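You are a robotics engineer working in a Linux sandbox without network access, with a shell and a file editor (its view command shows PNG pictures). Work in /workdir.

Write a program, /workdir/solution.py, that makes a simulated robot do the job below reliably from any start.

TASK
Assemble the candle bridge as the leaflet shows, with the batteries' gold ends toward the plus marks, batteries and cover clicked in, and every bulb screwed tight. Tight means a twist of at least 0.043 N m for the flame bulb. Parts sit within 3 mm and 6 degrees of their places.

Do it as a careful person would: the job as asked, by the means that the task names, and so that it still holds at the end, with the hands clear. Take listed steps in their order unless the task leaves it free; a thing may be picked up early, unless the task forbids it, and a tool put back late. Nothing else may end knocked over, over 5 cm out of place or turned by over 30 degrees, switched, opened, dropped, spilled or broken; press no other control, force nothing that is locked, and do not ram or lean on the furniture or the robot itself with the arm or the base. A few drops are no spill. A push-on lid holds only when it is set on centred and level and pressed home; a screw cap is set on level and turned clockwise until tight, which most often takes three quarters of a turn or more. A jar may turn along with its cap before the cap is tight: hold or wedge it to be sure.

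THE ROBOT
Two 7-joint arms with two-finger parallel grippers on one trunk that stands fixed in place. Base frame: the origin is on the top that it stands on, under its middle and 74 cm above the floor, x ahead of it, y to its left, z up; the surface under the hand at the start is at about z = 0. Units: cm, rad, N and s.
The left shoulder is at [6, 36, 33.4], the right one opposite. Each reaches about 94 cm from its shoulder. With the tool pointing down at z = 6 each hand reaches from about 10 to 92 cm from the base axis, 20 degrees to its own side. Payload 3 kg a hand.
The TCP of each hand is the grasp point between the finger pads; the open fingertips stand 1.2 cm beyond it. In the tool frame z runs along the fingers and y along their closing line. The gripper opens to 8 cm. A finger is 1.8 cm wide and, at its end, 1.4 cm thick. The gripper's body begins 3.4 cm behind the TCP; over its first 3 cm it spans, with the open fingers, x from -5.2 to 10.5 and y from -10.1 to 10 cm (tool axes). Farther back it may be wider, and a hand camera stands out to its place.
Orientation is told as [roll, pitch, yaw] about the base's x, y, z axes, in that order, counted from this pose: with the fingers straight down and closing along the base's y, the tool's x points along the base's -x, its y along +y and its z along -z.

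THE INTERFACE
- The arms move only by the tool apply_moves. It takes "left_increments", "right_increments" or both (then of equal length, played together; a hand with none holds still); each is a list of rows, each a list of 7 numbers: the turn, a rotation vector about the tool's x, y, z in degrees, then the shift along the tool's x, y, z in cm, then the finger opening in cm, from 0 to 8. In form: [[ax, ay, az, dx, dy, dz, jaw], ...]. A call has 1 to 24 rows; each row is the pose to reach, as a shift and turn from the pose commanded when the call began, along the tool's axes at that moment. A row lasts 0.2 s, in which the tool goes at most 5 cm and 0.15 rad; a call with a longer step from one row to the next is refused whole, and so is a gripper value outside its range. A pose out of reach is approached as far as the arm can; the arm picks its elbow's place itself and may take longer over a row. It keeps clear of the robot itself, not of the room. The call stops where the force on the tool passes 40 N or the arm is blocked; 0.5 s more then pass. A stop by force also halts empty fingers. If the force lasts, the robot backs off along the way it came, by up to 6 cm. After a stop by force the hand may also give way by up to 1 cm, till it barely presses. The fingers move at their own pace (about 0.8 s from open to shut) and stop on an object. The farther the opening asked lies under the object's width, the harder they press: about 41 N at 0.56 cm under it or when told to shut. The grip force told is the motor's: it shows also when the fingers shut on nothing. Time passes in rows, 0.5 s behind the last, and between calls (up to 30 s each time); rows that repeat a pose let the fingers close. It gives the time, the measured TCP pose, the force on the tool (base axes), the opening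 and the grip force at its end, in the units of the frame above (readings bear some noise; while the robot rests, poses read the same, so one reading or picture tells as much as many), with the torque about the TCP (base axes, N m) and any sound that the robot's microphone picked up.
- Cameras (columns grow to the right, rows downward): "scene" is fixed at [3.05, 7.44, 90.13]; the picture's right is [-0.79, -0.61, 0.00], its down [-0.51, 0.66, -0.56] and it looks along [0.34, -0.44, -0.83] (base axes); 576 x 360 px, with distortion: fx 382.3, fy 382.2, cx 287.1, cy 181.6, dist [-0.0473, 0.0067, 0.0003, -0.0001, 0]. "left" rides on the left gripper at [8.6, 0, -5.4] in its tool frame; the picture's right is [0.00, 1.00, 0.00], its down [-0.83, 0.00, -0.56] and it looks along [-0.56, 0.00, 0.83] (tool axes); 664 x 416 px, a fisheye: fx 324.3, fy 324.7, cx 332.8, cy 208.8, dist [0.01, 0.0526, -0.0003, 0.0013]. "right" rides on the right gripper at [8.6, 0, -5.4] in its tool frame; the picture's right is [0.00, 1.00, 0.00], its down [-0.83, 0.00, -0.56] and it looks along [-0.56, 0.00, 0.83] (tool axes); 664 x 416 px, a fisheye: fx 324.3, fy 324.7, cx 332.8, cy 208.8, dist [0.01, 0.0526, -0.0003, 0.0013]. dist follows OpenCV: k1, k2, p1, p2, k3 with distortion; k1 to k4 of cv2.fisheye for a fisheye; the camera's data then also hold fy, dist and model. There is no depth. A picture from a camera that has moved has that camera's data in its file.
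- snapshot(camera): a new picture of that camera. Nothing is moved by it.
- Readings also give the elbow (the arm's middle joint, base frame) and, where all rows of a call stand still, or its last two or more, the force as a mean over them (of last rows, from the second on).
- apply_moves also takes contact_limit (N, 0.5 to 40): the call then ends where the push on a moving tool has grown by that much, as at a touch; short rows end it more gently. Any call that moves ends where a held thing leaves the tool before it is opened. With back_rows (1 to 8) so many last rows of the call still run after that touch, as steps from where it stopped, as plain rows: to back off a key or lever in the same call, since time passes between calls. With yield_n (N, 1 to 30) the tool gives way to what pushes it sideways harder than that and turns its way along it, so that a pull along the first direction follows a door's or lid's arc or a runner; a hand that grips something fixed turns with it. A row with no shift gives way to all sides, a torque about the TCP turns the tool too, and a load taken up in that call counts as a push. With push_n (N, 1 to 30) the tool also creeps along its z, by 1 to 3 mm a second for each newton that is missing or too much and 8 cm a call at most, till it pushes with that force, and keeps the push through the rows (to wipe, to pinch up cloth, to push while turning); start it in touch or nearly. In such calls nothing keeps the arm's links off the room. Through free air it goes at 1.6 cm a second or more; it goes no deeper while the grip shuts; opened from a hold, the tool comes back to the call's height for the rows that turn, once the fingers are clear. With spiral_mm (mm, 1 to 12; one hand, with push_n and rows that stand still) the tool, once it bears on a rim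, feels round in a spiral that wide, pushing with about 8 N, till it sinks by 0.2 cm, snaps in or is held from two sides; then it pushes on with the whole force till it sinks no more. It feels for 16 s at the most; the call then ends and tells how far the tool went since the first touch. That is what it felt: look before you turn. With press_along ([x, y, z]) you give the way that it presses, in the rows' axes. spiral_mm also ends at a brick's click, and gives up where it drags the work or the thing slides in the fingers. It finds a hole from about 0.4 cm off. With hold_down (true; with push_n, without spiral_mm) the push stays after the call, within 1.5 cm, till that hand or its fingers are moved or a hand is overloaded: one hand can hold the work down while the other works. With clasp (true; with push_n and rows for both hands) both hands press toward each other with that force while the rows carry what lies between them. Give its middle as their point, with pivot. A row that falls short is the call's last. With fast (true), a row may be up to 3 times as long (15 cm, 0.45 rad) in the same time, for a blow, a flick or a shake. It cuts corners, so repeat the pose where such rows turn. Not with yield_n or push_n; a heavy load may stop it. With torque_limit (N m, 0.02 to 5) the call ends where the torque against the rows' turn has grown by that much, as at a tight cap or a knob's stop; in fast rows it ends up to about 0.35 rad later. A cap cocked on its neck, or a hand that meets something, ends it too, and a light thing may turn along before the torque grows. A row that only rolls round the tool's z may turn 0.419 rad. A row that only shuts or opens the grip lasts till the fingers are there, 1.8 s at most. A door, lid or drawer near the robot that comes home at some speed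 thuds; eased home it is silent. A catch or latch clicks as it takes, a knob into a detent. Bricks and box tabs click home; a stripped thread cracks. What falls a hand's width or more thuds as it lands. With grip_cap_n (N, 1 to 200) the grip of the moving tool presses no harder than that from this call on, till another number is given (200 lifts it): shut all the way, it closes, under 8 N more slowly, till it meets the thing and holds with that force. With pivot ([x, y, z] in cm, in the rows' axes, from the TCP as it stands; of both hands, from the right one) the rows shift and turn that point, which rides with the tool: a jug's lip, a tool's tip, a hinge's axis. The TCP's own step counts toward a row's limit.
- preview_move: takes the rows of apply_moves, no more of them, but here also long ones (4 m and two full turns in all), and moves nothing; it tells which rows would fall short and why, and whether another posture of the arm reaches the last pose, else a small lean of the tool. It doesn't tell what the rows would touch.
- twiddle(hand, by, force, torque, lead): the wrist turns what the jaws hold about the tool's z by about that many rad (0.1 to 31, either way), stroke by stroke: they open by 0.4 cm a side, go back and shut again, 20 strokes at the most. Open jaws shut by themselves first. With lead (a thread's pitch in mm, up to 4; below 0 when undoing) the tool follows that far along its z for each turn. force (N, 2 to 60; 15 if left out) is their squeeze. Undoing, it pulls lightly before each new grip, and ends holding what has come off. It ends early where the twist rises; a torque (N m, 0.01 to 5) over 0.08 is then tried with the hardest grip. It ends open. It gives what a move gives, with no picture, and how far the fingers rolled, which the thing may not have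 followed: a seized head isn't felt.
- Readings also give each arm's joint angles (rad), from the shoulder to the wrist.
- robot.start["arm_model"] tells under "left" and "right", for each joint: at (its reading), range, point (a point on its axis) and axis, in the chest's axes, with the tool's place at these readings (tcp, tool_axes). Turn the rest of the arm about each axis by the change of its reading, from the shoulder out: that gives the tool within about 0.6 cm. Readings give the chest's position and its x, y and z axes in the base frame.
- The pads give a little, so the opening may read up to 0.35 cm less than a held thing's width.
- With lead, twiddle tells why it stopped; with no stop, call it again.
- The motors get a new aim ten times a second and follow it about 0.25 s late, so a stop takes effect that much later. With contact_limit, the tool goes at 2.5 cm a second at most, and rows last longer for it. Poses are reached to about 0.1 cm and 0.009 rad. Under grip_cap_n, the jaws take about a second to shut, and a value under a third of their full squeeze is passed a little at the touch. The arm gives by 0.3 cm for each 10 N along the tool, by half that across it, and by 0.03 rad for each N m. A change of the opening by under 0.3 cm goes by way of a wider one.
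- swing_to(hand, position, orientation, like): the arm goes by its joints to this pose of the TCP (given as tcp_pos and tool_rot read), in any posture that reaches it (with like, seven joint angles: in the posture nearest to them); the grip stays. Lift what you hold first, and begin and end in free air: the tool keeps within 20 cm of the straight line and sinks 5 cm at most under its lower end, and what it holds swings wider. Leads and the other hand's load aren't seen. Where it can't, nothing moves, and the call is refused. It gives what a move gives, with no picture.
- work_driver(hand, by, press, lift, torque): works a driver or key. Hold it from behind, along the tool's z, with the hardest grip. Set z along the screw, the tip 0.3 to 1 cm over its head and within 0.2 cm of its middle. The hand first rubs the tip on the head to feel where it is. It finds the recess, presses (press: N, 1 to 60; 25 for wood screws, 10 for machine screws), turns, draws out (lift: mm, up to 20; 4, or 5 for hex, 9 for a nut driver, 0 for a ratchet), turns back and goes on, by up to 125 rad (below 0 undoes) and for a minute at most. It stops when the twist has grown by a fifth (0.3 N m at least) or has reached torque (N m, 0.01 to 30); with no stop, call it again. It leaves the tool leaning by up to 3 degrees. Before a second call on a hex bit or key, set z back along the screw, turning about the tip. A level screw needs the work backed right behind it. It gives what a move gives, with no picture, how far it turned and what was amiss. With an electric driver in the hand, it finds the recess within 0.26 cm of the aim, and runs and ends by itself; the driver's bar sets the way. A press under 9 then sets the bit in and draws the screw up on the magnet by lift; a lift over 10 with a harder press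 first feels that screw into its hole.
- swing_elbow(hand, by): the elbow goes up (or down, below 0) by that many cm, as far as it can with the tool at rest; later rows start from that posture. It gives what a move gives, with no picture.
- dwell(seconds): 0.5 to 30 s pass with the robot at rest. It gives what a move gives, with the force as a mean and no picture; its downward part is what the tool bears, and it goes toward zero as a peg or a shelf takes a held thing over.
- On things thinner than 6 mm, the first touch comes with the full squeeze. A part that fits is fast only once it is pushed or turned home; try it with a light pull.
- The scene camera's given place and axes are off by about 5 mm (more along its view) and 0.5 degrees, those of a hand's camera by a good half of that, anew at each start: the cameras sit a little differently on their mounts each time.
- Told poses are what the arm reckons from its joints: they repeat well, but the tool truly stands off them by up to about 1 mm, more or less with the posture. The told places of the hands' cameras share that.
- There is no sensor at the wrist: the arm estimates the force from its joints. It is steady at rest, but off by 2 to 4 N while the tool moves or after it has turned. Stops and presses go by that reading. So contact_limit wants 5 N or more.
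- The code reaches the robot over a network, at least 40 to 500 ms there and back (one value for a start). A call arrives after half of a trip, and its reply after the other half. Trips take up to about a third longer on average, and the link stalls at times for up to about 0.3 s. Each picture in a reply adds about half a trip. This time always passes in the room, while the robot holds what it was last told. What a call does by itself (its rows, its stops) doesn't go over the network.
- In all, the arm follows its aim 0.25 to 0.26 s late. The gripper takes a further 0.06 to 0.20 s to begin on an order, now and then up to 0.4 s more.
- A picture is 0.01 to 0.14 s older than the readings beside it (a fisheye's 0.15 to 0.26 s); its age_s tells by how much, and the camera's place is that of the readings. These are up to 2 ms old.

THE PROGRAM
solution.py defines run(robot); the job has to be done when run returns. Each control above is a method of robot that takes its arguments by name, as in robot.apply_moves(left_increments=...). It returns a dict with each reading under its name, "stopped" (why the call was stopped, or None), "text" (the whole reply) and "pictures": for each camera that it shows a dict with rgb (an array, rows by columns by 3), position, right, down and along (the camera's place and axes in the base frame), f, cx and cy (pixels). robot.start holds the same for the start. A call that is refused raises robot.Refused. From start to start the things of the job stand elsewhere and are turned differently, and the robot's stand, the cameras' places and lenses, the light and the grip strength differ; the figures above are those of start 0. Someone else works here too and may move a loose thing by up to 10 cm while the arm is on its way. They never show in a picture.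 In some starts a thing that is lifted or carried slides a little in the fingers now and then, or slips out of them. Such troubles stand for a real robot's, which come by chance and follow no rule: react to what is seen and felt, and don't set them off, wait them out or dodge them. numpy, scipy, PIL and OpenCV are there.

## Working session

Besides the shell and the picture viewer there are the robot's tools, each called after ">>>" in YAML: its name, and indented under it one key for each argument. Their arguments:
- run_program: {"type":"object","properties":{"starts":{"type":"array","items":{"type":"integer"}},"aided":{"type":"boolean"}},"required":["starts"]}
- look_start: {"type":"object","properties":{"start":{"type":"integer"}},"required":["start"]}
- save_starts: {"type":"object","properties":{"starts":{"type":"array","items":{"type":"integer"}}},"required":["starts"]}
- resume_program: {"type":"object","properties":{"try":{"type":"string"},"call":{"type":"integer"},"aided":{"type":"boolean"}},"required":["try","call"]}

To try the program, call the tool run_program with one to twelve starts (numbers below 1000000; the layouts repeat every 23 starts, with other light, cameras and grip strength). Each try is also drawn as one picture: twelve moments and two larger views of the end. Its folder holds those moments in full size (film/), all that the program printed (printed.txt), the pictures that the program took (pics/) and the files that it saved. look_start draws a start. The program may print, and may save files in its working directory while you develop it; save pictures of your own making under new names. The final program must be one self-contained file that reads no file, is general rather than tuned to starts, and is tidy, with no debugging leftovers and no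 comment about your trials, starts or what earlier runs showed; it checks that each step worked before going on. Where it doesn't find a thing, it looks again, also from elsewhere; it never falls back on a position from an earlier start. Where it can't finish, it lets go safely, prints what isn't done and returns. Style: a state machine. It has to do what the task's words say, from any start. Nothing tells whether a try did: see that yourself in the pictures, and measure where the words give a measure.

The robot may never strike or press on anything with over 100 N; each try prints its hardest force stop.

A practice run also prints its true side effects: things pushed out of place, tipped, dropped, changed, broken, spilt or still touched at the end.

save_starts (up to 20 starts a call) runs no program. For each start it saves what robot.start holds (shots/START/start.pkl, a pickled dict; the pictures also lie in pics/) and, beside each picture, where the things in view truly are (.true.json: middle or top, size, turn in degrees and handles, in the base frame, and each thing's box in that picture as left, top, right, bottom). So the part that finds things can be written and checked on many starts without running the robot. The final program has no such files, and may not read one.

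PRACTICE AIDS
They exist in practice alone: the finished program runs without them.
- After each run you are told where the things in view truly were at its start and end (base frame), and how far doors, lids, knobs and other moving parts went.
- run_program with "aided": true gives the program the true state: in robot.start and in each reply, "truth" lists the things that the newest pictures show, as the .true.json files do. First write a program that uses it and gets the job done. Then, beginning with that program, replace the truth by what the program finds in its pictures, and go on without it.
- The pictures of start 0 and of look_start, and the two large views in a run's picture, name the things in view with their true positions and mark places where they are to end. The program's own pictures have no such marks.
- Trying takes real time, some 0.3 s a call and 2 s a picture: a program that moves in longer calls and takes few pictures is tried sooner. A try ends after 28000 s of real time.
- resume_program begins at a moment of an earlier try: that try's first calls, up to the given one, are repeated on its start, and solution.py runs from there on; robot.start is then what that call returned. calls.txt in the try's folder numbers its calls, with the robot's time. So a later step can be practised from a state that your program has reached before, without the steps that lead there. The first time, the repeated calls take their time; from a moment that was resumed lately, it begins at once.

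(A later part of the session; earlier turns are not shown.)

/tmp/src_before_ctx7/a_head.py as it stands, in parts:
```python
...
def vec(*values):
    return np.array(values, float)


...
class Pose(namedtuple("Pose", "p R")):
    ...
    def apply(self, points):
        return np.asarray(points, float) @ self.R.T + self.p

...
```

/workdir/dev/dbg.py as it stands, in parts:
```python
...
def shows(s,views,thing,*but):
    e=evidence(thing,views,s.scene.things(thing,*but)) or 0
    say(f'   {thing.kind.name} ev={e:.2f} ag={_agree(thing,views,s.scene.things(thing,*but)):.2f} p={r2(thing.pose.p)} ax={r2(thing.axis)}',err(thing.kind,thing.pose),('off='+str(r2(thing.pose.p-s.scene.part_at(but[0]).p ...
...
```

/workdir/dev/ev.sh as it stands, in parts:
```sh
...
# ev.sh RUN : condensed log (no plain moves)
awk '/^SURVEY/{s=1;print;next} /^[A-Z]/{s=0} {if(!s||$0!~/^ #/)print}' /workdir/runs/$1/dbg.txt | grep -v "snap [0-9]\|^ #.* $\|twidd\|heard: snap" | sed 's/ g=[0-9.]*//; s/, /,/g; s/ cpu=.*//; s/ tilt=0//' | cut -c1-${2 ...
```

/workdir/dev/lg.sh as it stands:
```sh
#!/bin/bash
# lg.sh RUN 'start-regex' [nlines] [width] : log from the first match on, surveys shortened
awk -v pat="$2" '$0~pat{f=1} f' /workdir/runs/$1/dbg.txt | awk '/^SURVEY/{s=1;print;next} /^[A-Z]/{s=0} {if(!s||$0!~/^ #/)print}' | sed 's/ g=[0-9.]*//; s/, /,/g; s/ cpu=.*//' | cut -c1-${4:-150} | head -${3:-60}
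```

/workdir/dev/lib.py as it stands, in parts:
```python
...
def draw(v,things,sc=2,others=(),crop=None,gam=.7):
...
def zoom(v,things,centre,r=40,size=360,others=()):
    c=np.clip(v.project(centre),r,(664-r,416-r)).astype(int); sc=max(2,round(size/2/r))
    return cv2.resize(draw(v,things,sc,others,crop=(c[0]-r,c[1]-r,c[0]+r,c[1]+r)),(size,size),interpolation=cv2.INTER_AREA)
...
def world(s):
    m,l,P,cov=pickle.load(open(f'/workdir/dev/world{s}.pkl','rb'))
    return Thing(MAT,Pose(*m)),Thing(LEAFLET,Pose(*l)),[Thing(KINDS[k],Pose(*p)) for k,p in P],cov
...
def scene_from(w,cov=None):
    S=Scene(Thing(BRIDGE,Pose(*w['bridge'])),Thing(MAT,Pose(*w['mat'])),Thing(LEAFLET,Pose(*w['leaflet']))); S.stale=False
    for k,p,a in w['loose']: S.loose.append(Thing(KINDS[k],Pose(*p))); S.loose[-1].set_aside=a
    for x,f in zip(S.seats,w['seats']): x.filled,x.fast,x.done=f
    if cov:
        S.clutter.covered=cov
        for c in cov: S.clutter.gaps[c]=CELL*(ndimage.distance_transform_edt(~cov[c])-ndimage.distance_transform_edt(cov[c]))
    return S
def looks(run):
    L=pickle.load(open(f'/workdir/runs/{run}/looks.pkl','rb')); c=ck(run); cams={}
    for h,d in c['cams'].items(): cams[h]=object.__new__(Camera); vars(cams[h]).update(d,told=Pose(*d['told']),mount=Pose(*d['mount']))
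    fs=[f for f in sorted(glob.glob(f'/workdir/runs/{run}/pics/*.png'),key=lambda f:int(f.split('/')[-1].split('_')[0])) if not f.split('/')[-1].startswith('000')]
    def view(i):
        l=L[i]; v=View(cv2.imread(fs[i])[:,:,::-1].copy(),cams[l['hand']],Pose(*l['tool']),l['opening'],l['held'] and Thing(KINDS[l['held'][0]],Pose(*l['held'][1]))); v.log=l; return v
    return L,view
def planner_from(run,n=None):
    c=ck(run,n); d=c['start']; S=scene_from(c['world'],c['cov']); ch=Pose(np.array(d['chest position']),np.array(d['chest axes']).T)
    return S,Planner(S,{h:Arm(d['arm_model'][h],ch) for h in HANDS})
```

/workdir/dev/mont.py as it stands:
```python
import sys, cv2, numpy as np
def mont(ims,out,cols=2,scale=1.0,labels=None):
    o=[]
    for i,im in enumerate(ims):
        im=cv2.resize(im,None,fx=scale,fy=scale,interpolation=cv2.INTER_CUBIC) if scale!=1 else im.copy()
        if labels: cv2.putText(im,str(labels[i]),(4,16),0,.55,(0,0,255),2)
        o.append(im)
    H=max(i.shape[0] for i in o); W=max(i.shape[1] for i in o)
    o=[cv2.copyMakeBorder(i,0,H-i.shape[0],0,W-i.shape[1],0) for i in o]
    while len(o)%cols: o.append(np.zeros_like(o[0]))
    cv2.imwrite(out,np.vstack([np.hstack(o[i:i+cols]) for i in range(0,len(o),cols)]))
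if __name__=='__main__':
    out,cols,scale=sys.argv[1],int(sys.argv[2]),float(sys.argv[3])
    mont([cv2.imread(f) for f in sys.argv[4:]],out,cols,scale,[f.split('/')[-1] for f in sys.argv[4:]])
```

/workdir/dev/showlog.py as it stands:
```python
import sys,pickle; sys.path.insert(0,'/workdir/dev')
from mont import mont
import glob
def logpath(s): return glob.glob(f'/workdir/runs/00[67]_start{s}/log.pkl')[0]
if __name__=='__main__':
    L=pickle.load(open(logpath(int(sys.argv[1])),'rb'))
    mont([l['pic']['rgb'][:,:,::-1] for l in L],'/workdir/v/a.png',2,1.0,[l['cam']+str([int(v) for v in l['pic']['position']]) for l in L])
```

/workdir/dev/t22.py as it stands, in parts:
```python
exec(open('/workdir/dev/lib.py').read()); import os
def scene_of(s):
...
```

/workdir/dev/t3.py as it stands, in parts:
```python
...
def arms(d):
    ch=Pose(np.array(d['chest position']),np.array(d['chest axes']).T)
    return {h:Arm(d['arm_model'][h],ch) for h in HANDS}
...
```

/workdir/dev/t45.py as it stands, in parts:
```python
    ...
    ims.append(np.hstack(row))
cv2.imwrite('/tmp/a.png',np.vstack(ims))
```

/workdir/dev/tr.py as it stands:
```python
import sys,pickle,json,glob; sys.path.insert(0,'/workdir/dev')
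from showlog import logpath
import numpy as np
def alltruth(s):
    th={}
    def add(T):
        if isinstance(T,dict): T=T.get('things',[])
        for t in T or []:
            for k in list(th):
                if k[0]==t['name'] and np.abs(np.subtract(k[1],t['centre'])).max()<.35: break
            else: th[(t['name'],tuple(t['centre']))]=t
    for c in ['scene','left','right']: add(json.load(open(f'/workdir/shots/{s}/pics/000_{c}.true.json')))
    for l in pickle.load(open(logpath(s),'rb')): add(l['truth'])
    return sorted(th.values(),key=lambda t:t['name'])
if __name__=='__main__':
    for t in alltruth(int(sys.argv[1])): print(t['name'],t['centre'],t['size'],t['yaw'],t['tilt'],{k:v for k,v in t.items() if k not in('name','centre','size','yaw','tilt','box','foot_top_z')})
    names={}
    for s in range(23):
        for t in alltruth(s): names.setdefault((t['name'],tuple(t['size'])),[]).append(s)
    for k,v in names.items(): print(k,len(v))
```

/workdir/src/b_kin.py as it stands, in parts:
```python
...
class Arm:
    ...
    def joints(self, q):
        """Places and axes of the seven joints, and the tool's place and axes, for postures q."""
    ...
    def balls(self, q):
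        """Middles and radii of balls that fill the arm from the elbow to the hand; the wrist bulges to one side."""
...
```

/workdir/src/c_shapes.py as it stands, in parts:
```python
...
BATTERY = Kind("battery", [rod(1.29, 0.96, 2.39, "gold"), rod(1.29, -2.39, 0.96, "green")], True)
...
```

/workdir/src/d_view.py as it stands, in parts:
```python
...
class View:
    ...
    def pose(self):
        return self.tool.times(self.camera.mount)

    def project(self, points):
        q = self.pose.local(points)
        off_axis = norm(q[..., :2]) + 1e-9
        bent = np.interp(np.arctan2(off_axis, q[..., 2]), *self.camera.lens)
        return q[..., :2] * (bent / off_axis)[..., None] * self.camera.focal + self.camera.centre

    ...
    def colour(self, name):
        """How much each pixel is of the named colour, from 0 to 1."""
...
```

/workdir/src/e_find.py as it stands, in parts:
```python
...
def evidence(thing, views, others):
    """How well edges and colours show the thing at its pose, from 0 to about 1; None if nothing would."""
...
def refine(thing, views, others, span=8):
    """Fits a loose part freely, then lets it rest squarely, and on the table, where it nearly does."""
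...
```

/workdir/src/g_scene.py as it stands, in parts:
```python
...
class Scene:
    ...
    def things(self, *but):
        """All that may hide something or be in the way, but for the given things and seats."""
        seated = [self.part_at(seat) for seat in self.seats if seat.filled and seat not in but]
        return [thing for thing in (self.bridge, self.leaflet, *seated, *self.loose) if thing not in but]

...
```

```bash
cd /workdir && export OMP_NUM_THREADS=1 OPENBLAS_NUM_THREADS=1 && cat > /tmp/a.py <<'E'
exec(open('/workdir/dev/lib.py').read())
L,view=looks('029_start137'); v=view(15)
S=scene_from(v.log['world']); b=[p for p in S.loose if p.kind is BATTERY][0]
refine(b,[v],S.things(b)); print(evidence(b,[v],S.things(b)))
im1=draw(v,[b],1)
px=v.project(b.pose.apply([[0,0,1.6],[0,0,-1]])).astype(int); print([v.colour('hsv')[y,x] for x,y in px],[v.rgb[y,x] for x,y in px])
L,view=looks('029_start120'); print(len(L)); S=scene_from(L[-1]['world']); print(S.mat.pose.p, S.leaflet.pose.p)
p=vec(73.5,-67.6,1.3); ims=[]
for i in range(20,len(L)):
    w=view(i)
    if w.shows(p[None],S.things())[0]: ims.append(zoom(w,[],p,50,208)); print(i,end=' ')
w=view(20)
best=[i for i in range(20,28)]
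cv2.imwrite('/tmp/a.png',np.vstack([np.hstack([im1,cv2.imread('/workdir/runs/029_start120/pics/000_scene.png')[:,:,:].repeat(2,0).repeat(2,1)[150:566,400:1064]]),np.hstack((ims+[np.zeros((208,208,3),np.uint8)]*7)[:7])[:,:1328]]))
E
python3 /tmp/a.py
```

```text
0.07346891438847902
[array([144.766,   0.239,   0.395], dtype=float32), array([140.938,   0.256,   0.349], dtype=float32)] [array([48, 55, 39], dtype=uint8), array([43, 50, 34], dtype=uint8)]
60
[ 37.839 -38.627   0.   ] [ 54.809 -38.834   0.899]
```

View /tmp/a.png

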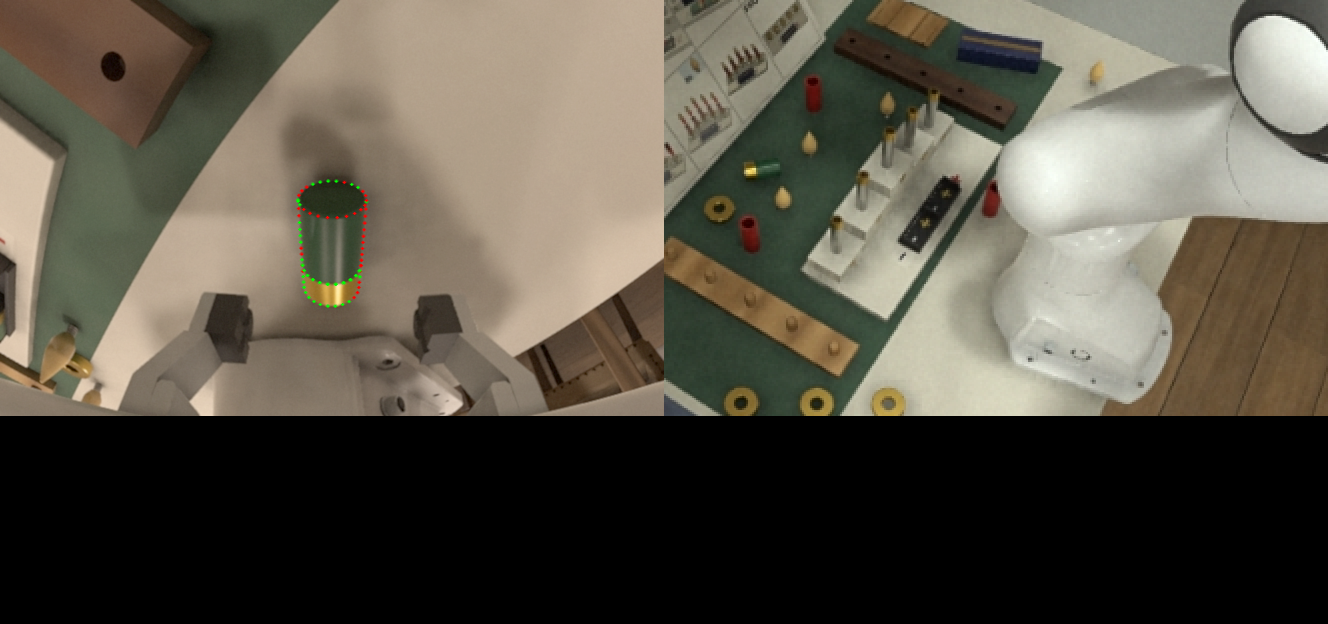

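```bash
cd /workdir && for f in runs/02[0-9]_*/dbg.txt runs/01[5-9]_*/dbg.txt; do n=$(grep -c '^PICK' $f); grep -n "TROUBLE.*\(left the\)" $f | while IFS=: read ln rest; do echo "$(basename $(dirname $f)) picks=$n | $(awk -v L=$ln 'NR<L && /^[A-Z]/{s=$0; k=0} NR<L && /^ #/{p=c; c=$0; k++} END{print s" k="k" | "substr(p,1,75)" | "substr(c,1,75)}' $f | sed 's/ cpu=[^ ]*//; s/, /,/g; s/ F=[^|]*//g') | $(tail -1 $(dirname $f)/printed.txt | cut -c1-25)"; done; done; echo; grep -c '^PICK' runs/02[4-9]_*/dbg.txt | awk -F: '{s+=$2;n++} END{print s,n}'; python3 dev/st.py 029
```

```text
021_start1 picks=8 | CARRY drip ring at -12 cm k=1 |  #225 snap 49  |  #226 swing l t=307 p=[43.23,-4.89,12.39] r=[0.0,0.0,-0.65] | not done: drip ring at -1
027_start100 picks=16 | CARRY drip ring at +6 cm k=1 |  #326 snap 60  |  #327 swing l t=540 p=[28.31,-16.15,20.01] r=[-0.0,0.27,-0.78] | not done: bulb at -12 cm,
027_start104 picks=18 | PICK battery at -3 cm k=3 |  #38 apply r t=69 p=[18.27,-65.42,2.08] r=[-0.0,0.26,-2.24]|  #39 apply r t=71 p=[18.33,-65.41,8.13] r=[-0.0,0.26,-2.24] | not done: bulb at +12 cm,
027_start106 picks=22 | PICK drip ring at +6 cm k=3 |  #302 apply l t=441 p=[43.11,0.67,1.56] r=[-0.0,-0.26,3.14]|  #303 apply l t=443 p=[43.09,0.65,7.51] r=[-0.0,-0.26,3.14] | the candle bridge is asse
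027_start106 picks=22 | PICK sleeve at -6 cm k=3 |  #473 apply r t=716 p=[20.33,21.15,5.07] r=[-0.0,0.0,1.84]|  #474 apply r t=718 p=[20.32,21.12,11.04] r=[-0.0,0.0,1.84] | the candle bridge is asse
027_start109 picks=12 | CARRY drip ring at -12 cm k=1 |  #288 snap 43  |  #289 swing r t=514 p=[33.61,2.82,13.52] r=[-0.0,0.01,3.05] | not done: drip ring at +0
029_start120 picks=2 | CARRY battery at +3 cm k=2 |  #104 swing r t=208 p=[47.3,-91.7,43.16] r=[1.06,-0.67,-1.62]|  #105 swing r t=210 p=[52.66,-78.35,24.7] r=[1.02,0.18,-1.88] | not done: battery at +3 c

310 30
029_start115 | cpu | 73/334 | {'drip ring at +0 cm': 3} | AL:sleeve at +12 cm:d[0.2, -0.0, -0.1]r-0.02
029_start120 | cpu | 84/302 | {} | T:battery at +3 cm:stopped (right hand): the held thin | survey@battery at +3 cm
029_start121 | cpu | 68/333 | {'battery at +3 cm': 2, 'cover at +0 cm': 2} | T:battery at +3 cm:the hand does not get to its pose | PI:cover at +0 cm:d[-0.8, 0.2, -0.2]r-0.05 | AL:cover at +0 cm:d[-0.8, 0.2, 0.1]r-0.06 | AL:cover at +0 cm:d[-0.6, 0.2, 0.0]r-0.07
029_start123 | cpu | 59/330 | {'cover at +0 cm': 2}
029_start127 | cpu | 76/331 | {}
029_start131 | cpu | 91/340 | {'drip ring at +0 cm': 2, 'sleeve at +0 cm': 2} | survey@drip ring at +0 cm | T:sleeve at +0 cm:the hand met something on its way t
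029_start133 | cpu | 72/328 | {'drip ring at +0 cm': 2, 'bulb at +6 cm': 2}
029_start137 | cpu | 100/303 | {} | survey@battery at +3 cm
('CHECK', 'battery') 28 [0.37 0.38 0.43 0.44] 0.52
('CHECK', 'bulb') 44 [0.1  0.16 0.21 0.27] 0.52
('CHECK', 'cover') 12 [0.49 0.54 0.54 0.59] 0.6
('CHECK', 'drip ring') 30 [0.38 0.38 0.4  0.42] 0.5
('CHECK', 'sleeve') 30 [0.12 0.25 0.35 0.39] 0.56
('LOOK', 'battery') 39 [0.   0.07 0.07 0.07] 0.51
('LOOK', 'bulb') 60 [0.19 0.21 0.22 0.27] 0.5
('LOOK', 'cover') 16 [0.32 0.33 0.76 0.77] 0.82
('LOOK', 'drip ring') 61 [0.21 0.22 0.24 0.36] 0.54
('LOOK', 'sleeve') 68 [0.24 0.27 0.27 0.28] 0.6
('RELEASE', 'battery') 1 [0.45] 0.45
('RELEASE', 'cover') 2 [0.61 0.72] 0.66
('RELEASE', 'sleeve') 3 [0.43 0.63 0.67] 0.63
('SURVEY', 'battery') 10 [0. 0. 0. 0.] 0.0
('SURVEY', 'drip ring') 1 [-0.] 0.0
('bridge', 'battery') 79 [0.57 0.57 0.61 0.62] 0.71
('bridge', 'bulb') 106 [0.49 0.53 0.55 0.56] 0.71
('bridge', 'cover') 25 [0.51 0.56 0.57 0.57] 0.65
('bridge', 'drip ring') 95 [0.6  0.61 0.62 0.62] 0.73
('bridge', 'sleeve') 90 [0.56 0.61 0.63 0.65] 0.74
('held', 'battery') 47 [0.09 0.09 0.1  0.1 ] 0.24 [0.62 0.64 0.64 0.67] 0.77
('held', 'bulb') 92 [0.01 0.12 0.12 0.13] 0.31 [0.4  0.44 0.44 0.47] 0.61
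('held', 'cover') 25 [0.22 0.22 0.26 0.55] 0.65 [0.34 0.4  0.4  0.63] 0.79
('held', 'drip ring') 100 [0.18 0.19 0.21 0.21] 0.33 [0.46 0.5  0.5  0.5 ] 0.65
('held', 'sleeve') 93 [0.11 0.12 0.13 0.16] 0.48 [0.41 0.42 0.47 0.49] 0.59
```

```bash
cd /workdir && cat src/b_kin.py src/c2_hand.py
```

```text
# ---------------------------------------------------------------- arm kinematics

def angle_about(axis, a, b):
    """The turn about an axis that takes the direction of a to that of b."""
    return np.arctan2(dot(cross(a, b), axis), dot(a, b) - dot(a, axis) * dot(b, axis))


def two_turns(first, second, a, b, sign):
    """Angles for which turn(first) @ turn(second) takes a to b; the two axes are at right angles."""
    normal = cross(first, second)
    along_first, along_second = dot(b, first), dot(a, second)
    rest = dot(a, a) - along_first ** 2 - along_second ** 2
    middle = (along_first[..., None] * first + along_second[..., None] * second
              + sign * np.sqrt(np.maximum(rest, 0))[..., None] * normal)
    return angle_about(first, middle, b), angle_about(second, a, middle), rest >= 0


def rotate(R, v):
    return np.einsum("...ij,...j->...i", R, v)


class Arm:
    """Forward and inverse kinematics of one arm, from the model that the robot tells."""

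    def __init__(self, model, chest):
        self.at = np.array(model["at"])
        self.low, self.high = np.array(model["range"]).T
        self.points = chest.apply(model["point"])
        self.axes = unit(np.array(model["axis"]) @ chest.R.T)
        u, _, vt = np.linalg.svd(chest.R @ np.array(model["tool_axes"]).T)
        self.tool = Pose(chest.apply(model["tcp"]), u @ vt)
        self.shoulder = self.points[0]
        self.side = np.sign(self.axes[0, 2])   # the two arms are mirror images
        self.park_toward(vec(30, 0, 0))

    def park_toward(self, place):
        """Sets the posture in which the arm waits: the hand far out, and the shoulder's narrow side to the place."""
        toward = np.clip(self.side * heading(place - self.shoulder), -1.3, 1.3)
        self.parked = vec(toward, -0.1, -1.2 - toward, 1.8, 0, 1.4, 0)

    def joints(self, q):
        """Places and axes of the seven joints, and the tool's place and axes, for postures q."""
        R = np.broadcast_to(np.eye(3), q.shape[:-1] + (3, 3))
        t = np.zeros(q.shape[:-1] + (3,))
        places, axes = [], []
        for i in range(7):
            places.append(rotate(R, self.points[i]) + t)
            axes.append(rotate(R, self.axes[i]))
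            R = R @ turn(self.axes[i], q[..., i] - self.at[i])
            t = places[-1] - rotate(R, self.points[i])
        return np.stack(places, -2), np.stack(axes, -2), rotate(R, self.tool.p) + t, R @ self.tool.R

    def postures(self, p, R, last):
        """Postures [4 branches, ..., 7] that give the tool pose (p, R) with the last joint at `last`,
        and which of them exist."""
        w, c, shoulder, wrist = self.axes, self.points, self.shoulder, self.points[4]
        whole = R @ self.tool.R.T
        forearm = whole @ turn(w[6], self.at[6] - last)
        reach = p + rotate(whole, c[6] - self.tool.p) + rotate(forearm, wrist - c[6]) - shoulder
        a, b = wrist - c[3], shoulder - c[3]
        cosine = (a @ a + b @ b - dot(reach, reach)) / (2 * norm(a) * norm(b))
        folded = angle_about(w[3], a, b)
        d4 = folded - np.sign(folded) * np.arccos(np.clip(cosine, -1, 1))
        back = -rotate(np.swapaxes(forearm, -1, -2), reach)
        bent = rotate(turn(w[3], -d4), b) - a
        found, valid = [], []
        for wrist_sign in (1, -1):
            d5, d6, exists = two_turns(w[4], w[5], back, bent, wrist_sign)
            upper = forearm @ turn(w[5], -d6) @ turn(w[4], -d5) @ turn(w[3], -d4)
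            for shoulder_sign in (1, -1):
                d1, d2, _ = two_turns(w[0], w[1], np.broadcast_to(w[2], reach.shape), rotate(upper, w[2]), shoulder_sign)
                d3 = angle_about(w[2], w[1], rotate(turn(w[1], -d2) @ turn(w[0], -d1) @ upper, w[1]))
                q = self.at + np.stack([d1, d2, d3, d4, d5, d6, np.broadcast_to(last - self.at[6], d1.shape)], -1)
                middle = (self.low + self.high) / 2
                q = middle + wrap(q - middle)
                found.append(q)
                valid.append(exists & (np.abs(cosine) < 1))
        return np.array(found), np.array(valid)

    def strain(self, q, least=0.04):
        """How awkward the postures are; endless for those at a joint's end or with the elbow straight."""
        margin = np.minimum(np.minimum(q - self.low, self.high - q).min(-1), q[..., 3] - 0.55)
        cost = q ** 2 @ vec(0.03, 0, 0.25, 0, 0.25, 0, 0) + 6 * np.maximum(0.4 - margin, 0) ** 2
        return np.where(margin > least, cost, np.inf)

    def choices(self, p, R):
        """Postures [pose, choice, 7] for the poses, and their strain."""
        q, exists = self.postures(p[:, None], R[:, None], np.linspace(self.low[6], self.high[6], 60)[1:-1])
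        return np.hstack(q), np.hstack(np.where(exists, self.strain(q), np.inf))

    def easiest(self, p, R):
        q, strain = self.choices(p, R)
        return q[np.arange(len(p)), strain.argmin(1)], strain.min(1)

    def others(self, pose, count=4):
        """Yields the next easiest postures for a pose that differ clearly from the easiest and from each other."""
        (q,), (strain,) = self.choices(*stacked([pose]))
        for _ in range(count):
            strain[norm(q - q[strain.argmin()]) < 0.6] = np.inf
            if np.isfinite(strain.min()):
                yield q[strain.argmin()]

    def pose(self, q):
        return Pose(*self.joints(q)[2:])

    def follow(self, q, poses):
        """The postures that the arm takes along the poses, moving its joints as little as it can,
        and whether it gets through."""
        track, misses = [], []
        for pose in poses:
            for _ in range(2):
                places, axes, p, R = self.joints(q)
                gains = np.hstack([cross(axes, p - places) / 30, axes])
                error = np.hstack([(pose.p - p) / 30, cross(R.T, pose.R.T).sum(0) / 2])
                q = q + gains @ np.linalg.solve(gains.T @ gains + 1e-4 * np.eye(6), error)
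            track.append(q)
            misses.append(norm(error))
        return np.array(track), max(misses) < 0.03 and np.isfinite(self.strain(np.array(track))).all()

    def shoulder_bar(self, q):
        """Half the bar that the shoulder makes along the second joint's axis."""
        return 7 * rotate(turn(self.axes[0], q[..., 0] - self.at[0]), self.axes[1])

    def balls(self, q):
        """Middles and radii of balls that fill the arm from the elbow to the hand; the wrist bulges to one side."""
        places, axes, p, R = self.joints(q)
        elbow, wrist, hinge, tool = places[..., 3, :], places[..., 4, :], axes[..., 3, :], R[..., 2]
        back, bulge = -self.side * axes[..., 4, :], self.side * axes[..., 5, :]
        balls = [(elbow + 6 * hinge, 6), (elbow - 6 * hinge, 6), (wrist + 31 * back, 6), (wrist + 22 * back, 6),
                 (wrist + 8 * bulge + 16 * back, 3.3), (wrist + 8 * bulge + 8 * back, 3.3), (wrist + 8 * bulge, 4.5),
                 (wrist + bulge, 5), (p - 24.5 * tool, 4.5), (p - 19 * tool, 4.6), (p - 14 * tool, 4.6)]
        return np.stack([middle for middle, _ in balls], -2), vec(*(radius for _, radius in balls))

# One finger, with the face of its pad at y = 0.
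FINGER = [box((-0.9, 0.9), (0, 1.45), (-0.55, 1.2)),
          Solid([[x, y, z] for x in (-1.0, 1.0) for y, z in ((0.9, -0.5), (1.55, -0.5), (1.5, -2.1), (2.07, -2.0))]),
          Solid([[x, y, z] for x in (-1.05, 1.05) for y, z in ((0.8, -2.0), (2.07, -2.0), (0.8, -3.4), (2.72, -3.4))])]
# The straight edges of its dark pad that the hand's camera sees: start, end and the way out of the pad.
PAD_EDGES = np.array([[(0.884, 0.2, 0.918), (0.884, 0.7, 0.918), (0, 0, 1)],
                      [(0.884, 0.95, 0.8), (0.884, 0.95, -0.4), (0, 1, 0)],
                      [(0.7, 0.812, -0.625), (-0.6, 0.812, -0.625), (0, 1, 0)],
                      [(-0.796, 0.15, -0.625), (-0.796, 0.6, -0.625), (-1, 0, 0)]])
# The left gripper's body: the slab with its thicker middle and shoulder, a block at its back, and the camera on its bar.
PALM = [box((-1.87, 1.87), (-10.1, 10.1), (-10.3, -3.4), spacing=0.8),
        Solid([[a * x, b * y, z] for a in (1, -1) for b in (1, -1)
               for x, y, z in ((1.87, 5.5, -4), (2.7, 3, -4), (1.87, 6.2, -10.3), (3.15, 3, -10.3))], spacing=0.9),
        box((-2.6, 2.6), (3, 8), (-10.3, -7.9), spacing=0.8),
        box((-5.2, -2.7), (-1.7, 1.7), (-8, -4.4), spacing=0.9),
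        box((7.3, 10.6), (-1.5, 1.5), (-8, -4.4), spacing=0.9), box((2.7, 7.3), (-0.6, 0.6), (-10.3, -6.5), spacing=1.2)]


def outside(solids):
    """Points all over the solids."""
    return np.concatenate([points for solid in solids for points in (solid.corners, solid.edges[:, 0], solid.skin[:, 0])])


PALM_POINTS = {hand: evenly(outside(PALM)[:, None], 700)[:, 0] * vec(1, side, 1) for hand, side in zip(HANDS, (1, -1))}
FINGER_POINTS = np.vstack([FINGER[0].corners, evenly(outside(FINGER)[:, None], 70)[:, 0]])


def finger_points(opening):
    points = FINGER_POINTS + vec(0, opening / 2, 0)
    return np.vstack([points, points * vec(1, -1, 1)])
```

```bash
cd /workdir && grep -n "40 N\|force\b" runs/029_start121/dbg.txt | head -5 | cut -c1-250; dev/lg.sh 029_start121 'CARRY battery at \\+3' 42 165; echo ....; dev/lg.sh 029_start121 'PICK cover' 24 165 | grep -v snap
```

```text
11: #12 swing r t=25 p=[62.36, -40.82, 45.62] r=[-0.12, 0.13, -0.13] F=[0.2, -0.5, 1.0] o=8.0 g=0.0 [0.6, 0.1, -0.7, 1.6, -0.0, 1.6, 0.0] ['the right wrist leant on something, up to 31 N', 'stopped (right hand): the force on the tool passed its limit
CARRY battery at +3 cm
 #104 swing l t=197 p=[33.51,-26.91,34.01] r=[0.13,0.01,0.38] F=[0.5,0.4,-3.4] o=2.5 [1.1,0.5,0.1,1.3,-0.0,1.5,1.6] ['hardest press of base,trunk or arm so far: 44 N
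 #105 swing l t=199 p=[15.59,-15.27,26.27] r=[0.26,-0.02,0.11] F=[-0.5,0.4,-2.7] o=2.5 [1.2,0.1,0.2,2.0,-0.1,1.2,1.6] ['hardest press of base,trunk or arm so far: 44
 #106 swing l t=201 p=[15.62,-15.3,11.14] r=[0.26,-0.02,0.11] F=[0.7,1.4,-2.5] o=2.5 [1.3,0.4,0.1,2.1,-0.1,0.9,1.6] ['hardest press of base,trunk or arm so far: 44 N
ALIGN battery at +3 cm
 #107 dwell l t=202 p=[15.63,-15.3,11.14] r=[0.26,-0.02,0.11] F=[0.6,1.5,-1.4] o=2.5  ['hardest press of base,trunk or arm so far: 44 N']
 #108 snap 19 
   held d=[-0.02,0.02,-0.02] rot=[0.0,0.01,0.0] ev=0.10 ag=0.77 
   bridge agree=0.73 p=[14.23,-11.63,0.02] err=[-0.07,-0.03,0.02] tilt=0 yaw=6.6/7.0
 #109 apply* l t=205 p=[15.62,-15.31,9.35] r=[0.28,-0.01,0.11] F=[-0.6,-2.4,3.6] o=2.5  ['hardest press of base,trunk or arm so far: 44 N']
  TROUBLE the hand does not get to its pose
RECOVER battery at +3 cm
 #110 dwell l t=206 p=[15.62,-15.33,9.4] r=[0.27,-0.01,0.11] F=[-1.4,-2.8,3.1] o=2.5  ['hardest press of base,trunk or arm so far: 44 N']
 #111 apply l t=208 p=[15.59,-15.14,17.28] r=[0.26,-0.01,0.11] F=[0.5,-1.2,0.1] o=2.5  ['hardest press of base,trunk or arm so far: 44 N']
CHOOSE battery at +3 cm
CARRY battery at +3 cm
 #112 swing l t=210 p=[40.67,-23.38,11.05] r=[-0.0,-0.01,0.79] F=[-0.1,-1.1,-0.4] o=2.5 [1.3,0.7,-0.2,1.6,0.2,0.8,1.7] ['hardest press of base,trunk or arm so far: 4
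ALIGN battery at +3 cm
 #113 dwell l t=211 p=[40.68,-23.34,11.05] r=[0.0,-0.01,0.79] F=[-0.7,-2.6,-1.0] o=2.5  ['hardest press of base,trunk or arm so far: 44 N']
 #114 snap 20 
   held d=[-0.01,0.02,-0.03] rot=[0.0,0.02,-0.0] ev=0.10 ag=0.77 
 #115 apply* l t=214 p=[40.67,-23.33,6.03] r=[0.0,-0.02,0.79] F=[-0.4,0.3,-0.1] o=2.5  ['hardest press of base,trunk or arm so far: 44 N']
 #116 dwell l t=216 p=[40.66,-23.32,6.03] r=[0.0,-0.02,0.79] F=[-0.2,1.3,-0.3] o=2.5  ['hardest press of base,trunk or arm so far: 44 N']
 #117 snap 21 
   held d=[-0.0,0.02,-0.03] rot=[0.0,0.02,-0.0] ev=0.11 ag=0.82 
 #118 apply l t=217 p=[40.65,-23.32,6.0] r=[0.0,-0.02,0.78] F=[0.0,0.8,0.2] o=2.5  ['hardest press of base,trunk or arm so far: 44 N']
INSERT battery at +3 cm
 #119 apply* l t=220 p=[40.69,-23.37,4.43] r=[0.0,-0.02,0.78] F=[0.9,-0.4,-0.9] o=2.5  ['hardest press of base,trunk or arm so far: 44 N']
 #120 apply* l t=222 p=[40.64,-23.28,2.05] r=[0.0,-0.02,0.78] F=[-0.5,0.1,0.6] o=2.5  ['hardest press of base,trunk or arm so far: 44 N']
RELEASE battery at +3 cm
 #121 apply l t=223 p=[40.64,-23.27,2.05] r=[0.0,-0.01,0.78] F=[-0.8,-0.8,-1.0] o=3.09  ['hardest press of base,trunk or arm so far: 44 N']
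 #122 apply l t=225 p=[40.65,-23.28,10.04] r=[0.0,-0.01,0.78] F=[-1.7,-0.6,0.0] o=3.09  ['hardest press of base,trunk or arm so far: 44 N']
 #123 dwell l t=226 p=[40.66,-23.3,10.04] r=[0.0,-0.01,0.78] F=[-1.6,-0.1,-1.3] o=3.09  ['hardest press of base,trunk or arm so far: 44 N']
 #124 snap 22 
   battery ev=0.45 ag=0.66 p=[41.84,-21.74,1.29] ax=[0.67,0.75,0.0]  
CHOOSE battery at +3 cm
   left cost=1.6 battery at [41.8,-21.7,1.3] grip=1 seat
LOOK battery at +3 cm
 #125 swing l t=234 p=[41.8,-21.73,15.12] r=[-0.0,-0.0,2.41] F=[-1.8,6.2,-0.7] o=3.09 [1.0,0.6,-0.0,1.7,0.0,0.9,-2.9] ['hardest press of base,trunk or arm so far: 44
 #126 dwell l t=236 p=[41.81,-21.73,15.12] r=[-0.0,-0.0,2.41] F=[-1.8,5.9,-0.7] o=3.09  ['hardest press of base,trunk or arm so far: 44 N']
 #127 snap 23 
   battery ev=0.55 ag=0.65 p=[41.83,-21.75,1.29] ax=[0.65,0.76,0.0]  
....
PICK cover at +0 cm
 #166 apply* l t=303 p=[24.42,-42.31,3.4] r=[0.3,-0.0,2.61] F=[-0.4,0.3,0.6] o=7.06  ['hardest press of base,trunk or arm so far: 44 N']
 #167 apply l t=305 p=[24.41,-42.31,3.4] r=[0.3,0.0,2.61] F=[-0.1,-0.2,0.2] o=4.18  ['hardest press of base,trunk or arm so far: 44 N']
 #168 apply l t=306 p=[24.4,-42.3,9.4] r=[0.3,0.0,2.61] F=[0.4,0.9,-0.7] o=4.18  ['hardest press of base,trunk or arm so far: 44 N']
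 #169 dwell l t=308 p=[24.37,-42.31,9.37] r=[0.3,0.0,2.61] F=[1.2,0.9,-1.0] o=4.18  ['hardest press of base,trunk or arm so far: 44 N']
   held d=[-0.79,0.19,-0.17] rot=[0.05,-0.05,-0.01] ev=0.26 ag=0.34 
CARRY cover at +0 cm
 #171 swing l t=313 p=[49.96,-14.96,21.14] r=[0.08,0.17,-2.51] F=[0.8,-1.9,0.1] o=4.18 [0.4,0.5,0.5,1.7,-0.5,0.9,-1.3] ['hardest press of base,trunk or arm so far: 4
 #172 swing l t=315 p=[53.14,29.63,33.35] r=[0.18,-0.02,-0.8] F=[-0.5,-2.8,-1.7] o=4.18 [0.1,-0.3,0.1,2.4,-0.2,0.9,-0.5] ['hardest press of base,trunk or arm so far:
 #173 swing l t=318 p=[59.19,22.55,12.4] r=[0.05,0.05,-0.8] F=[0.1,-3.2,-1.1] o=4.18 [0.3,0.3,-0.0,2.2,-0.1,0.6,-0.5] ['hardest press of base,trunk or arm so far: 44
ALIGN cover at +0 cm
 #174 dwell l t=320 p=[59.19,22.54,12.4] r=[0.05,0.05,-0.8] F=[-0.4,-2.9,-1.0] o=4.18  ['hardest press of base,trunk or arm so far: 44 N']
   held d=[-0.8,0.18,0.08] rot=[0.06,-0.06,-0.01] ev=0.22 ag=0.40 
 #176 apply* l t=323 p=[59.12,22.56,7.77] r=[0.06,0.05,-0.8] F=[0.1,-0.3,-0.7] o=4.18  ['hardest press of base,trunk or arm so far: 44 N']
 #177 dwell l t=324 p=[59.11,22.54,7.79] r=[0.06,0.05,-0.8] F=[0.6,-0.4,-0.5] o=4.18  ['hardest press of base,trunk or arm so far: 44 N']
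   held d=[-0.62,0.17,0.01] rot=[0.06,-0.07,-0.02] ev=0.22 ag=0.40 
 #179 apply l t=325 p=[59.28,22.39,7.64] r=[0.06,0.07,-0.8] F=[0.2,0.4,-0.7] o=4.18  ['hardest press of base,trunk or arm so far: 44 N']
INSERT cover at +0 cm
 #180 apply* l t=328 p=[59.3,22.41,6.13] r=[0.06,0.07,-0.8] F=[0.7,-0.6,-1.3] o=4.18  ['hardest press of base,trunk or arm so far: 44 N']
 #181 apply* l t=330 p=[59.24,22.4,3.86] r=[0.06,0.06,-0.79] F=[-2.7,0.7,3.6] o=4.14  ['hardest press of base,trunk or arm so far: 44 N']
RELEASE cover at +0 cm
```

```bash
cd /workdir && grep -n -B14 -A22 "TROUBLE" runs/029_start131/dbg.txt | sed 's/ g=[0-9.]*//; s/, /,/g; s/ cpu=.*//' | cut -c1-160 | grep -v snap
```

```text
596-   sleeve ev=0.45 ag=0.74 p=[22.36,-24.03,9.47] ax=[-0.0,-0.0,1.0] err=[-0.04,0.07,-0.13] tilt=0 off=[-0.05,0.06,-0.08]
597-CHOOSE sleeve at +6 cm
598-   left cost=2.1 sleeve at [15.3,-23.1,2.9] grip=2 seat
599-LOOK sleeve at +0 cm
600- #445 swing l t=864 p=[26.4,-20.63,32.7] r=[0.1,-0.09,2.58] F=[0.2,-0.3,-1.5] o=2.64 [0.9,0.2,0.3,1.9,0.1,1.1,-2.5] 
601- #446 swing l t=866 p=[18.63,-22.25,17.67] r=[-0.0,-0.26,-2.88] F=[0.4,0.8,-1.1] o=2.64 [1.0,0.4,0.4,2.0,0.2,0.8,-1.7] 
603-   sleeve ev=0.31 ag=0.44 p=[15.07,-23.03,2.9] ax=[-0.0,0.0,1.0] err=[-0.23,-0.03,-0.0] tilt=0 
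604- #449 apply* l t=872 p=[16.91,-22.57,11.85] r=[0.0,-0.26,-2.88] F=[-1.0,0.9,1.0] o=3.25  
606-   sleeve ev=0.31 ag=0.53 p=[15.35,-22.97,2.9] ax=[-0.0,-0.0,1.0] err=[0.05,0.03,-0.0] tilt=0 
607- #452 apply* l t=876 p=[16.34,-22.68,8.97] r=[0.0,-0.26,-2.88] F=[1.6,-0.1,-1.2] o=3.25  
608-PICK sleeve at +0 cm
609- #453 apply* l t=878 p=[15.67,-22.92,6.22] r=[0.01,-0.25,-2.89] F=[-2.3,0.4,-0.2] o=3.25  
610:  TROUBLE the hand met something on its way to the sleeve
611-RECOVER sleeve at +0 cm
612- #455 apply l t=881 p=[15.65,-22.87,6.26] r=[0.01,-0.26,-2.9] F=[-3.8,-0.4,0.3] o=4.26  
613- #456 apply l t=883 p=[15.83,-22.88,14.2] r=[0.0,-0.26,-2.88] F=[-1.4,-1.4,-2.0] o=4.26  
614-CHOOSE sleeve at +0 cm
615-   right cost=4.8 sleeve at [15.4,-23.0,2.9] grip=2 ASIDE
616-LOOK sleeve at +0 cm
617- #457 swing l t=890 p=[15.96,-22.89,26.13] r=[0.0,-0.26,-2.88] F=[-0.8,-1.7,-2.3] o=4.26 [0.9,0.2,0.4,2.0,0.2,0.9,-1.6] 
618- #458 swing l t=893 p=[44.82,-8.2,32.57] r=[-0.08,-0.07,-1.96] F=[-1.1,-0.5,-0.4] o=4.26 [1.0,0.2,-0.2,1.9,0.1,1.1,-1.2] 
619- #459 swing l t=895 p=[60.03,19.83,41.64] r=[-0.06,0.02,-1.01] F=[-2.9,-1.4,-0.1] o=4.26 [1.1,0.1,-0.8,1.8,0.1,1.4,-0.8] 
620- #460 swing l t=898 p=[55.67,60.77,43.4] r=[-0.07,0.01,0.09] F=[-4.2,1.8,0.7] o=4.26 [1.1,0.0,-1.6,1.8,0.1,1.4,-0.4] 
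621- #461 swing l t=900 p=[25.54,88.01,38.76] r=[-0.07,0.14,1.19] F=[-4.2,4.4,2.2] o=4.26 [1.1,-0.1,-2.3,1.8,-0.0,1.4,0.0] 
622- #462 swing r t=905 p=[40.93,-83.5,37.12] r=[-0.43,-0.08,-0.44] F=[2.1,-2.9,-3.6] o=5.95 [0.5,-0.1,-1.3,2.1,-0.5,0.9,-0.1] 
623- #463 swing r t=908 p=[58.07,-61.67,30.91] r=[-0.72,0.02,0.62] F=[4.1,2.0,-4.6] o=5.95 [0.8,-0.1,-1.2,2.3,-1.2,0.5,-0.1] 
624- #464 swing r t=910 p=[51.66,-28.32,21.7] r=[-0.61,0.08,1.82] F=[4.4,1.8,-4.8] o=5.95 [0.9,-0.1,-1.0,2.6,-1.8,-0.0,-0.1] 
625- #465 swing r t=912 p=[20.6,-16.13,16.48] r=[-0.39,-0.21,3.0] F=[2.9,2.3,-3.5] o=5.95 [1.1,-0.1,-0.8,2.9,-2.3,-0.5,-0.2] 
626- #466 swing r t=914 p=[17.14,-20.69,10.4] r=[-0.14,-0.15,-3.02] F=[0.8,2.2,-1.9] o=5.95 [1.2,0.0,-0.7,2.9,-2.5,-0.4,-0.2] 
627- #467 swing r t=915 p=[16.37,-22.71,8.97] r=[0.0,-0.26,-2.88] F=[-0.2,3.1,-4.9] o=5.95 [1.4,0.3,-0.8,2.8,-2.6,-0.5,-0.2] 
629-   sleeve ev=0.30 ag=0.52 p=[15.23,-23.07,2.9] ax=[0.0,0.0,1.0] err=[-0.07,-0.07,-0.0] tilt=0 
630- #470 apply r t=919 p=[17.11,-22.55,11.8] r=[0.0,-0.26,-2.88] F=[-1.3,-1.4,-3.3] o=3.17  
632-   sleeve ev=0.32 ag=0.57 p=[15.28,-23.03,2.9] ax=[0.0,0.0,1.0] err=[-0.02,-0.03,0.0] tilt=0 
```

```bash
cd /workdir && sed -n 1,22p runs/029_start121/dbg.txt | sed 's/ g=[0-9.]*//; s/, /,/g' | cut -c1-330; grep -l "hardest press\|leant" runs/02[4-9]*/dbg.txt; grep -h "leant" runs/02[4-9]*/dbg.txt | sed 's/ g=[0-9.]*//; s/, /,/g' | cut -c1-220; grep -n "left_tcp_pos\|right_tcp_pos" -r runs/029_start121/calls.txt | head -2; head -5 runs/029_start121/calls.txt | cut -c1-200; ls runs/029_start121 | head -30 | tr '\n' ' '
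```

```text
SURVEY  cpu=0/94
 #1 swing r t=3 p=[50.85,-66.85,34.69] r=[0.04,0.0,-0.6] F=[0.7,2.3,0.7] o=8.0 [0.4,-0.0,-1.0,2.1,0.0,1.1,-0.0] 
 #2 swing r t=5 p=[25.48,-88.01,39.95] r=[0.08,0.11,-1.19] F=[0.9,2.6,0.1] o=8.0 [0.9,-0.1,-2.1,1.8,-0.0,1.4,0.0] 
 #3 swing l t=8 p=[54.98,22.18,40.02] r=[-0.0,0.3,-0.27] F=[1.0,0.8,0.3] o=8.0 [-0.7,0.1,0.9,1.8,-0.0,1.6,0.0] 
 #5 snap 0 
 #6 swing l t=13 p=[33.0,20.17,42.06] r=[-0.0,0.58,-0.53] F=[0.6,2.6,0.4] o=8.0 [0.3,-0.4,0.2,2.2,0.0,1.9,-0.1] 
 #8 snap 1 
 #9 swing l t=17 p=[47.0,51.36,39.87] r=[-0.25,0.36,0.22] F=[1.2,0.1,-0.4] o=8.0 [0.6,-0.2,-1.0,2.0,0.0,1.7,-0.0] 
 #10 swing l t=21 p=[25.55,88.04,39.9] r=[-0.08,0.11,1.19] F=[2.0,-2.5,-1.4] o=8.0 [0.9,-0.1,-2.1,1.8,-0.0,1.4,0.0] 
 #11 swing r t=24 p=[59.87,-51.5,46.8] r=[-0.11,0.09,-0.32] F=[-0.3,-0.1,-0.5] o=8.0 [0.6,0.1,-0.9,1.6,-0.0,1.5,0.0] 
 #12 swing r t=25 p=[62.36,-40.82,45.62] r=[-0.12,0.13,-0.13] F=[0.2,-0.5,1.0] o=8.0 [0.6,0.1,-0.7,1.6,-0.0,1.6,0.0] ['the right wrist leant on something,up to 31 N','stopped (right hand): the force on the tool passed its limit at 40 N (the readings are from after the stop); t']
 #13 swing r t=28 p=[55.04,-31.85,40.0] r=[0.0,0.3,0.08] F=[0.1,1.7,1.0] o=8.0 [1.3,-0.0,-1.2,1.9,-0.0,1.6,0.0] ['the right wrist leant on something,up to 44 N','hardest press of base,trunk or arm so far: 44 N']
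 #14 dwell r t=29 p=[55.04,-31.84,40.01] r=[0.0,0.3,0.08] F=[-0.3,1.5,1.1] o=8.0  ['hardest press of base,trunk or arm so far: 44 N']
 #15 snap 2 
 #16 swing r t=34 p=[54.98,-57.89,39.97] r=[-0.0,0.3,-0.42] F=[0.6,1.5,1.6] o=8.0 [-0.8,0.1,0.4,1.7,-0.0,1.6,0.0] ['hardest press of base,trunk or arm so far: 44 N']
 #17 dwell r t=36 p=[54.99,-57.88,39.98] r=[-0.0,0.3,-0.42] F=[0.8,1.7,1.4] o=8.0  ['hardest press of base,trunk or arm so far: 44 N']
 #18 snap 3 
 #19 swing r t=38 p=[32.99,-55.84,41.99] r=[0.0,0.58,-0.64] F=[0.7,1.7,0.1] o=8.0 [-0.5,-0.3,-0.1,2.1,-0.0,1.9,0.0] ['hardest press of base,trunk or arm so far: 44 N']
 #20 dwell r t=39 p=[33.0,-55.83,41.99] r=[0.0,0.58,-0.64] F=[0.5,1.4,0.0] o=8.0  ['hardest press of base,trunk or arm so far: 44 N']
 #21 snap 4 
 #22 swing r t=41 p=[32.97,-30.81,41.96] r=[-0.0,0.58,0.19] F=[0.7,0.0,0.5] o=8.0 [0.0,-0.5,0.1,2.3,0.0,1.9,-0.1] ['hardest press of base,trunk or arm so far: 44 N']
 #23 dwell r t=43 p=[32.99,-30.86,41.97] r=[0.0,0.58,0.19] F=[0.9,1.4,0.8] o=8.0  ['hardest press of base,trunk or arm so far: 44 N']
runs/028_start8/dbg.txt
runs/029_start121/dbg.txt
 #438 apply r t=988 p=[29.54,15.75,14.5] r=[0.29,0.17,1.72] F=[1.5,-0.7,-2.9] o=8.01  ['the left wrist leant on something,up to 66 N','hardest press of base,trunk or arm so far: 57 N']
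 #439 swing r t=990 p=[27.63,18.19,18.23] r=[-0.04,0.24,1.05] F=[0.2,-0.7,-0.8] o=8.01 [1.1,0.4,0.1,1.9,-0.1,1.1,0.2] ['the right forearm leant on something,up to 24 N','hardest press of base,trunk or arm so far: 57 N']
 #12 swing r t=25 p=[62.36,-40.82,45.62] r=[-0.12,0.13,-0.13] F=[0.2,-0.5,1.0] o=8.0 [0.6,0.1,-0.7,1.6,-0.0,1.6,0.0] ['the right wrist leant on something,up to 31 N','stopped (right hand): the force on the tool passed it
 #13 swing r t=28 p=[55.04,-31.85,40.0] r=[0.0,0.3,0.08] F=[0.1,1.7,1.0] o=8.0 [1.3,-0.0,-1.2,1.9,-0.0,1.6,0.0] ['the right wrist leant on something,up to 44 N','hardest press of base,trunk or arm so far: 44 N']
1 2.6 s swing_to
2 5.2 s swing_to
3 8.2 s swing_to
4 9.5 s dwell
5 9.9 s snapshot
calls.txt ck111.pkl ck124.pkl ck156.pkl ck185.pkl ck223.pkl ck252.pkl ck27.pkl ck281.pkl ck309.pkl ck337.pkl ck370.pkl ck40.pkl ck404.pkl ck432.pkl ck460.pkl ck493.pkl ck518.pkl ck582.pkl ck641.pkl ck698.pkl ck760.pkl ck830.pkl ck89.pkl dbg.txt film film.png looks.pkl pics printed.txt 
```

```bash
cd /workdir && export OMP_NUM_THREADS=1 OPENBLAS_NUM_THREADS=1 && cat > /tmp/a.py <<'E'
exec(open('/workdir/dev/lib.py').read())
for s in range(23):
    try:
        m,l,P,cov=world(s); print(s,m.pose.p[:2].round(0),end=' | ')
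    except Exception as e: print(s,'-',end=' | ')
S,P=planner_from('029_start121',30); print(); print(S.mat.pose.p)
arm=P.arms['right']; q=vec(0.6,0.1,-0.7,1.6,-0.0,1.6,0.0); pl,ax,p,R=arm.joints(q); print(p,pl[3:]); print(arm.balls(q)[0])
E
python3 /tmp/a.py; python3 - <<'E'
import cv2,numpy as np,glob
fs=sorted(glob.glob('/workdir/runs/029_start121/pics/*.png'))
print(fs[:8])
a=[cv2.resize(cv2.imread(f),(664,416)) for f in (fs[2],fs[1],fs[5],fs[0])]
cv2.imwrite('/tmp/a.png',np.vstack([np.hstack(a[:2]),np.hstack(a[2:])]))
E
```

```text
0 [ 38. -49.] | 1 [38. -9.] | 2 [38.  1.] | 3 [38. -9.] | 4 [38.  1.] | 5 [ 38. -39.] | 6 [33. -9.] | 7 [37.  1.] | 8 [ 38. -18.] | 9 [38. -9.] | 10 [38. -9.] | 11 [38.  1.] | 12 [ 33. -24.] | 13 [38. -9.] | 14 [38. -9.] | 15 [38.  1.] | 16 [ 38. -28.] | 17 [ 38. -19.] | 18 [ 38. -49.] | 19 [38.  1.] | 20 [38.  1.] | 21 [38.  2.] | 22 [ 38. -28.] | 
[33.481 -8.583  0.   ]
[ 61.455 -40.55   46.708] [[ 16.792 -35.05   64.219]
 [ 55.695 -38.59   68.352]
 [ 55.695 -38.59   68.352]
 [ 62.862 -40.049  56.595]]
[[ 17.375 -29.091  63.833]
 [ 16.209 -41.01   64.604]
 [ 25.036 -35.377  71.622]
 [ 33.937 -36.31   70.673]
 [ 40.648 -28.986  69.525]
 [ 48.56  -29.815  68.681]
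 [ 56.472 -30.644  67.837]
 [ 55.792 -37.597  68.288]
 [ 64.892 -39.316  70.934]
 [ 64.121 -39.593  65.495]
 [ 63.419 -39.845  60.551]]
['/workdir/runs/029_start121/pics/000_left.png', '/workdir/runs/029_start121/pics/000_right.png', '/workdir/runs/029_start121/pics/000_scene.png', '/workdir/runs/029_start121/pics/006_left.png', '/workdir/runs/029_start121/pics/010_left.png', '/workdir/runs/029_start121/pics/019_right.png', '/workdir/runs/029_start121/pics/023_right.png', '/workdir/runs/029_start121/pics/027_right.png']
```

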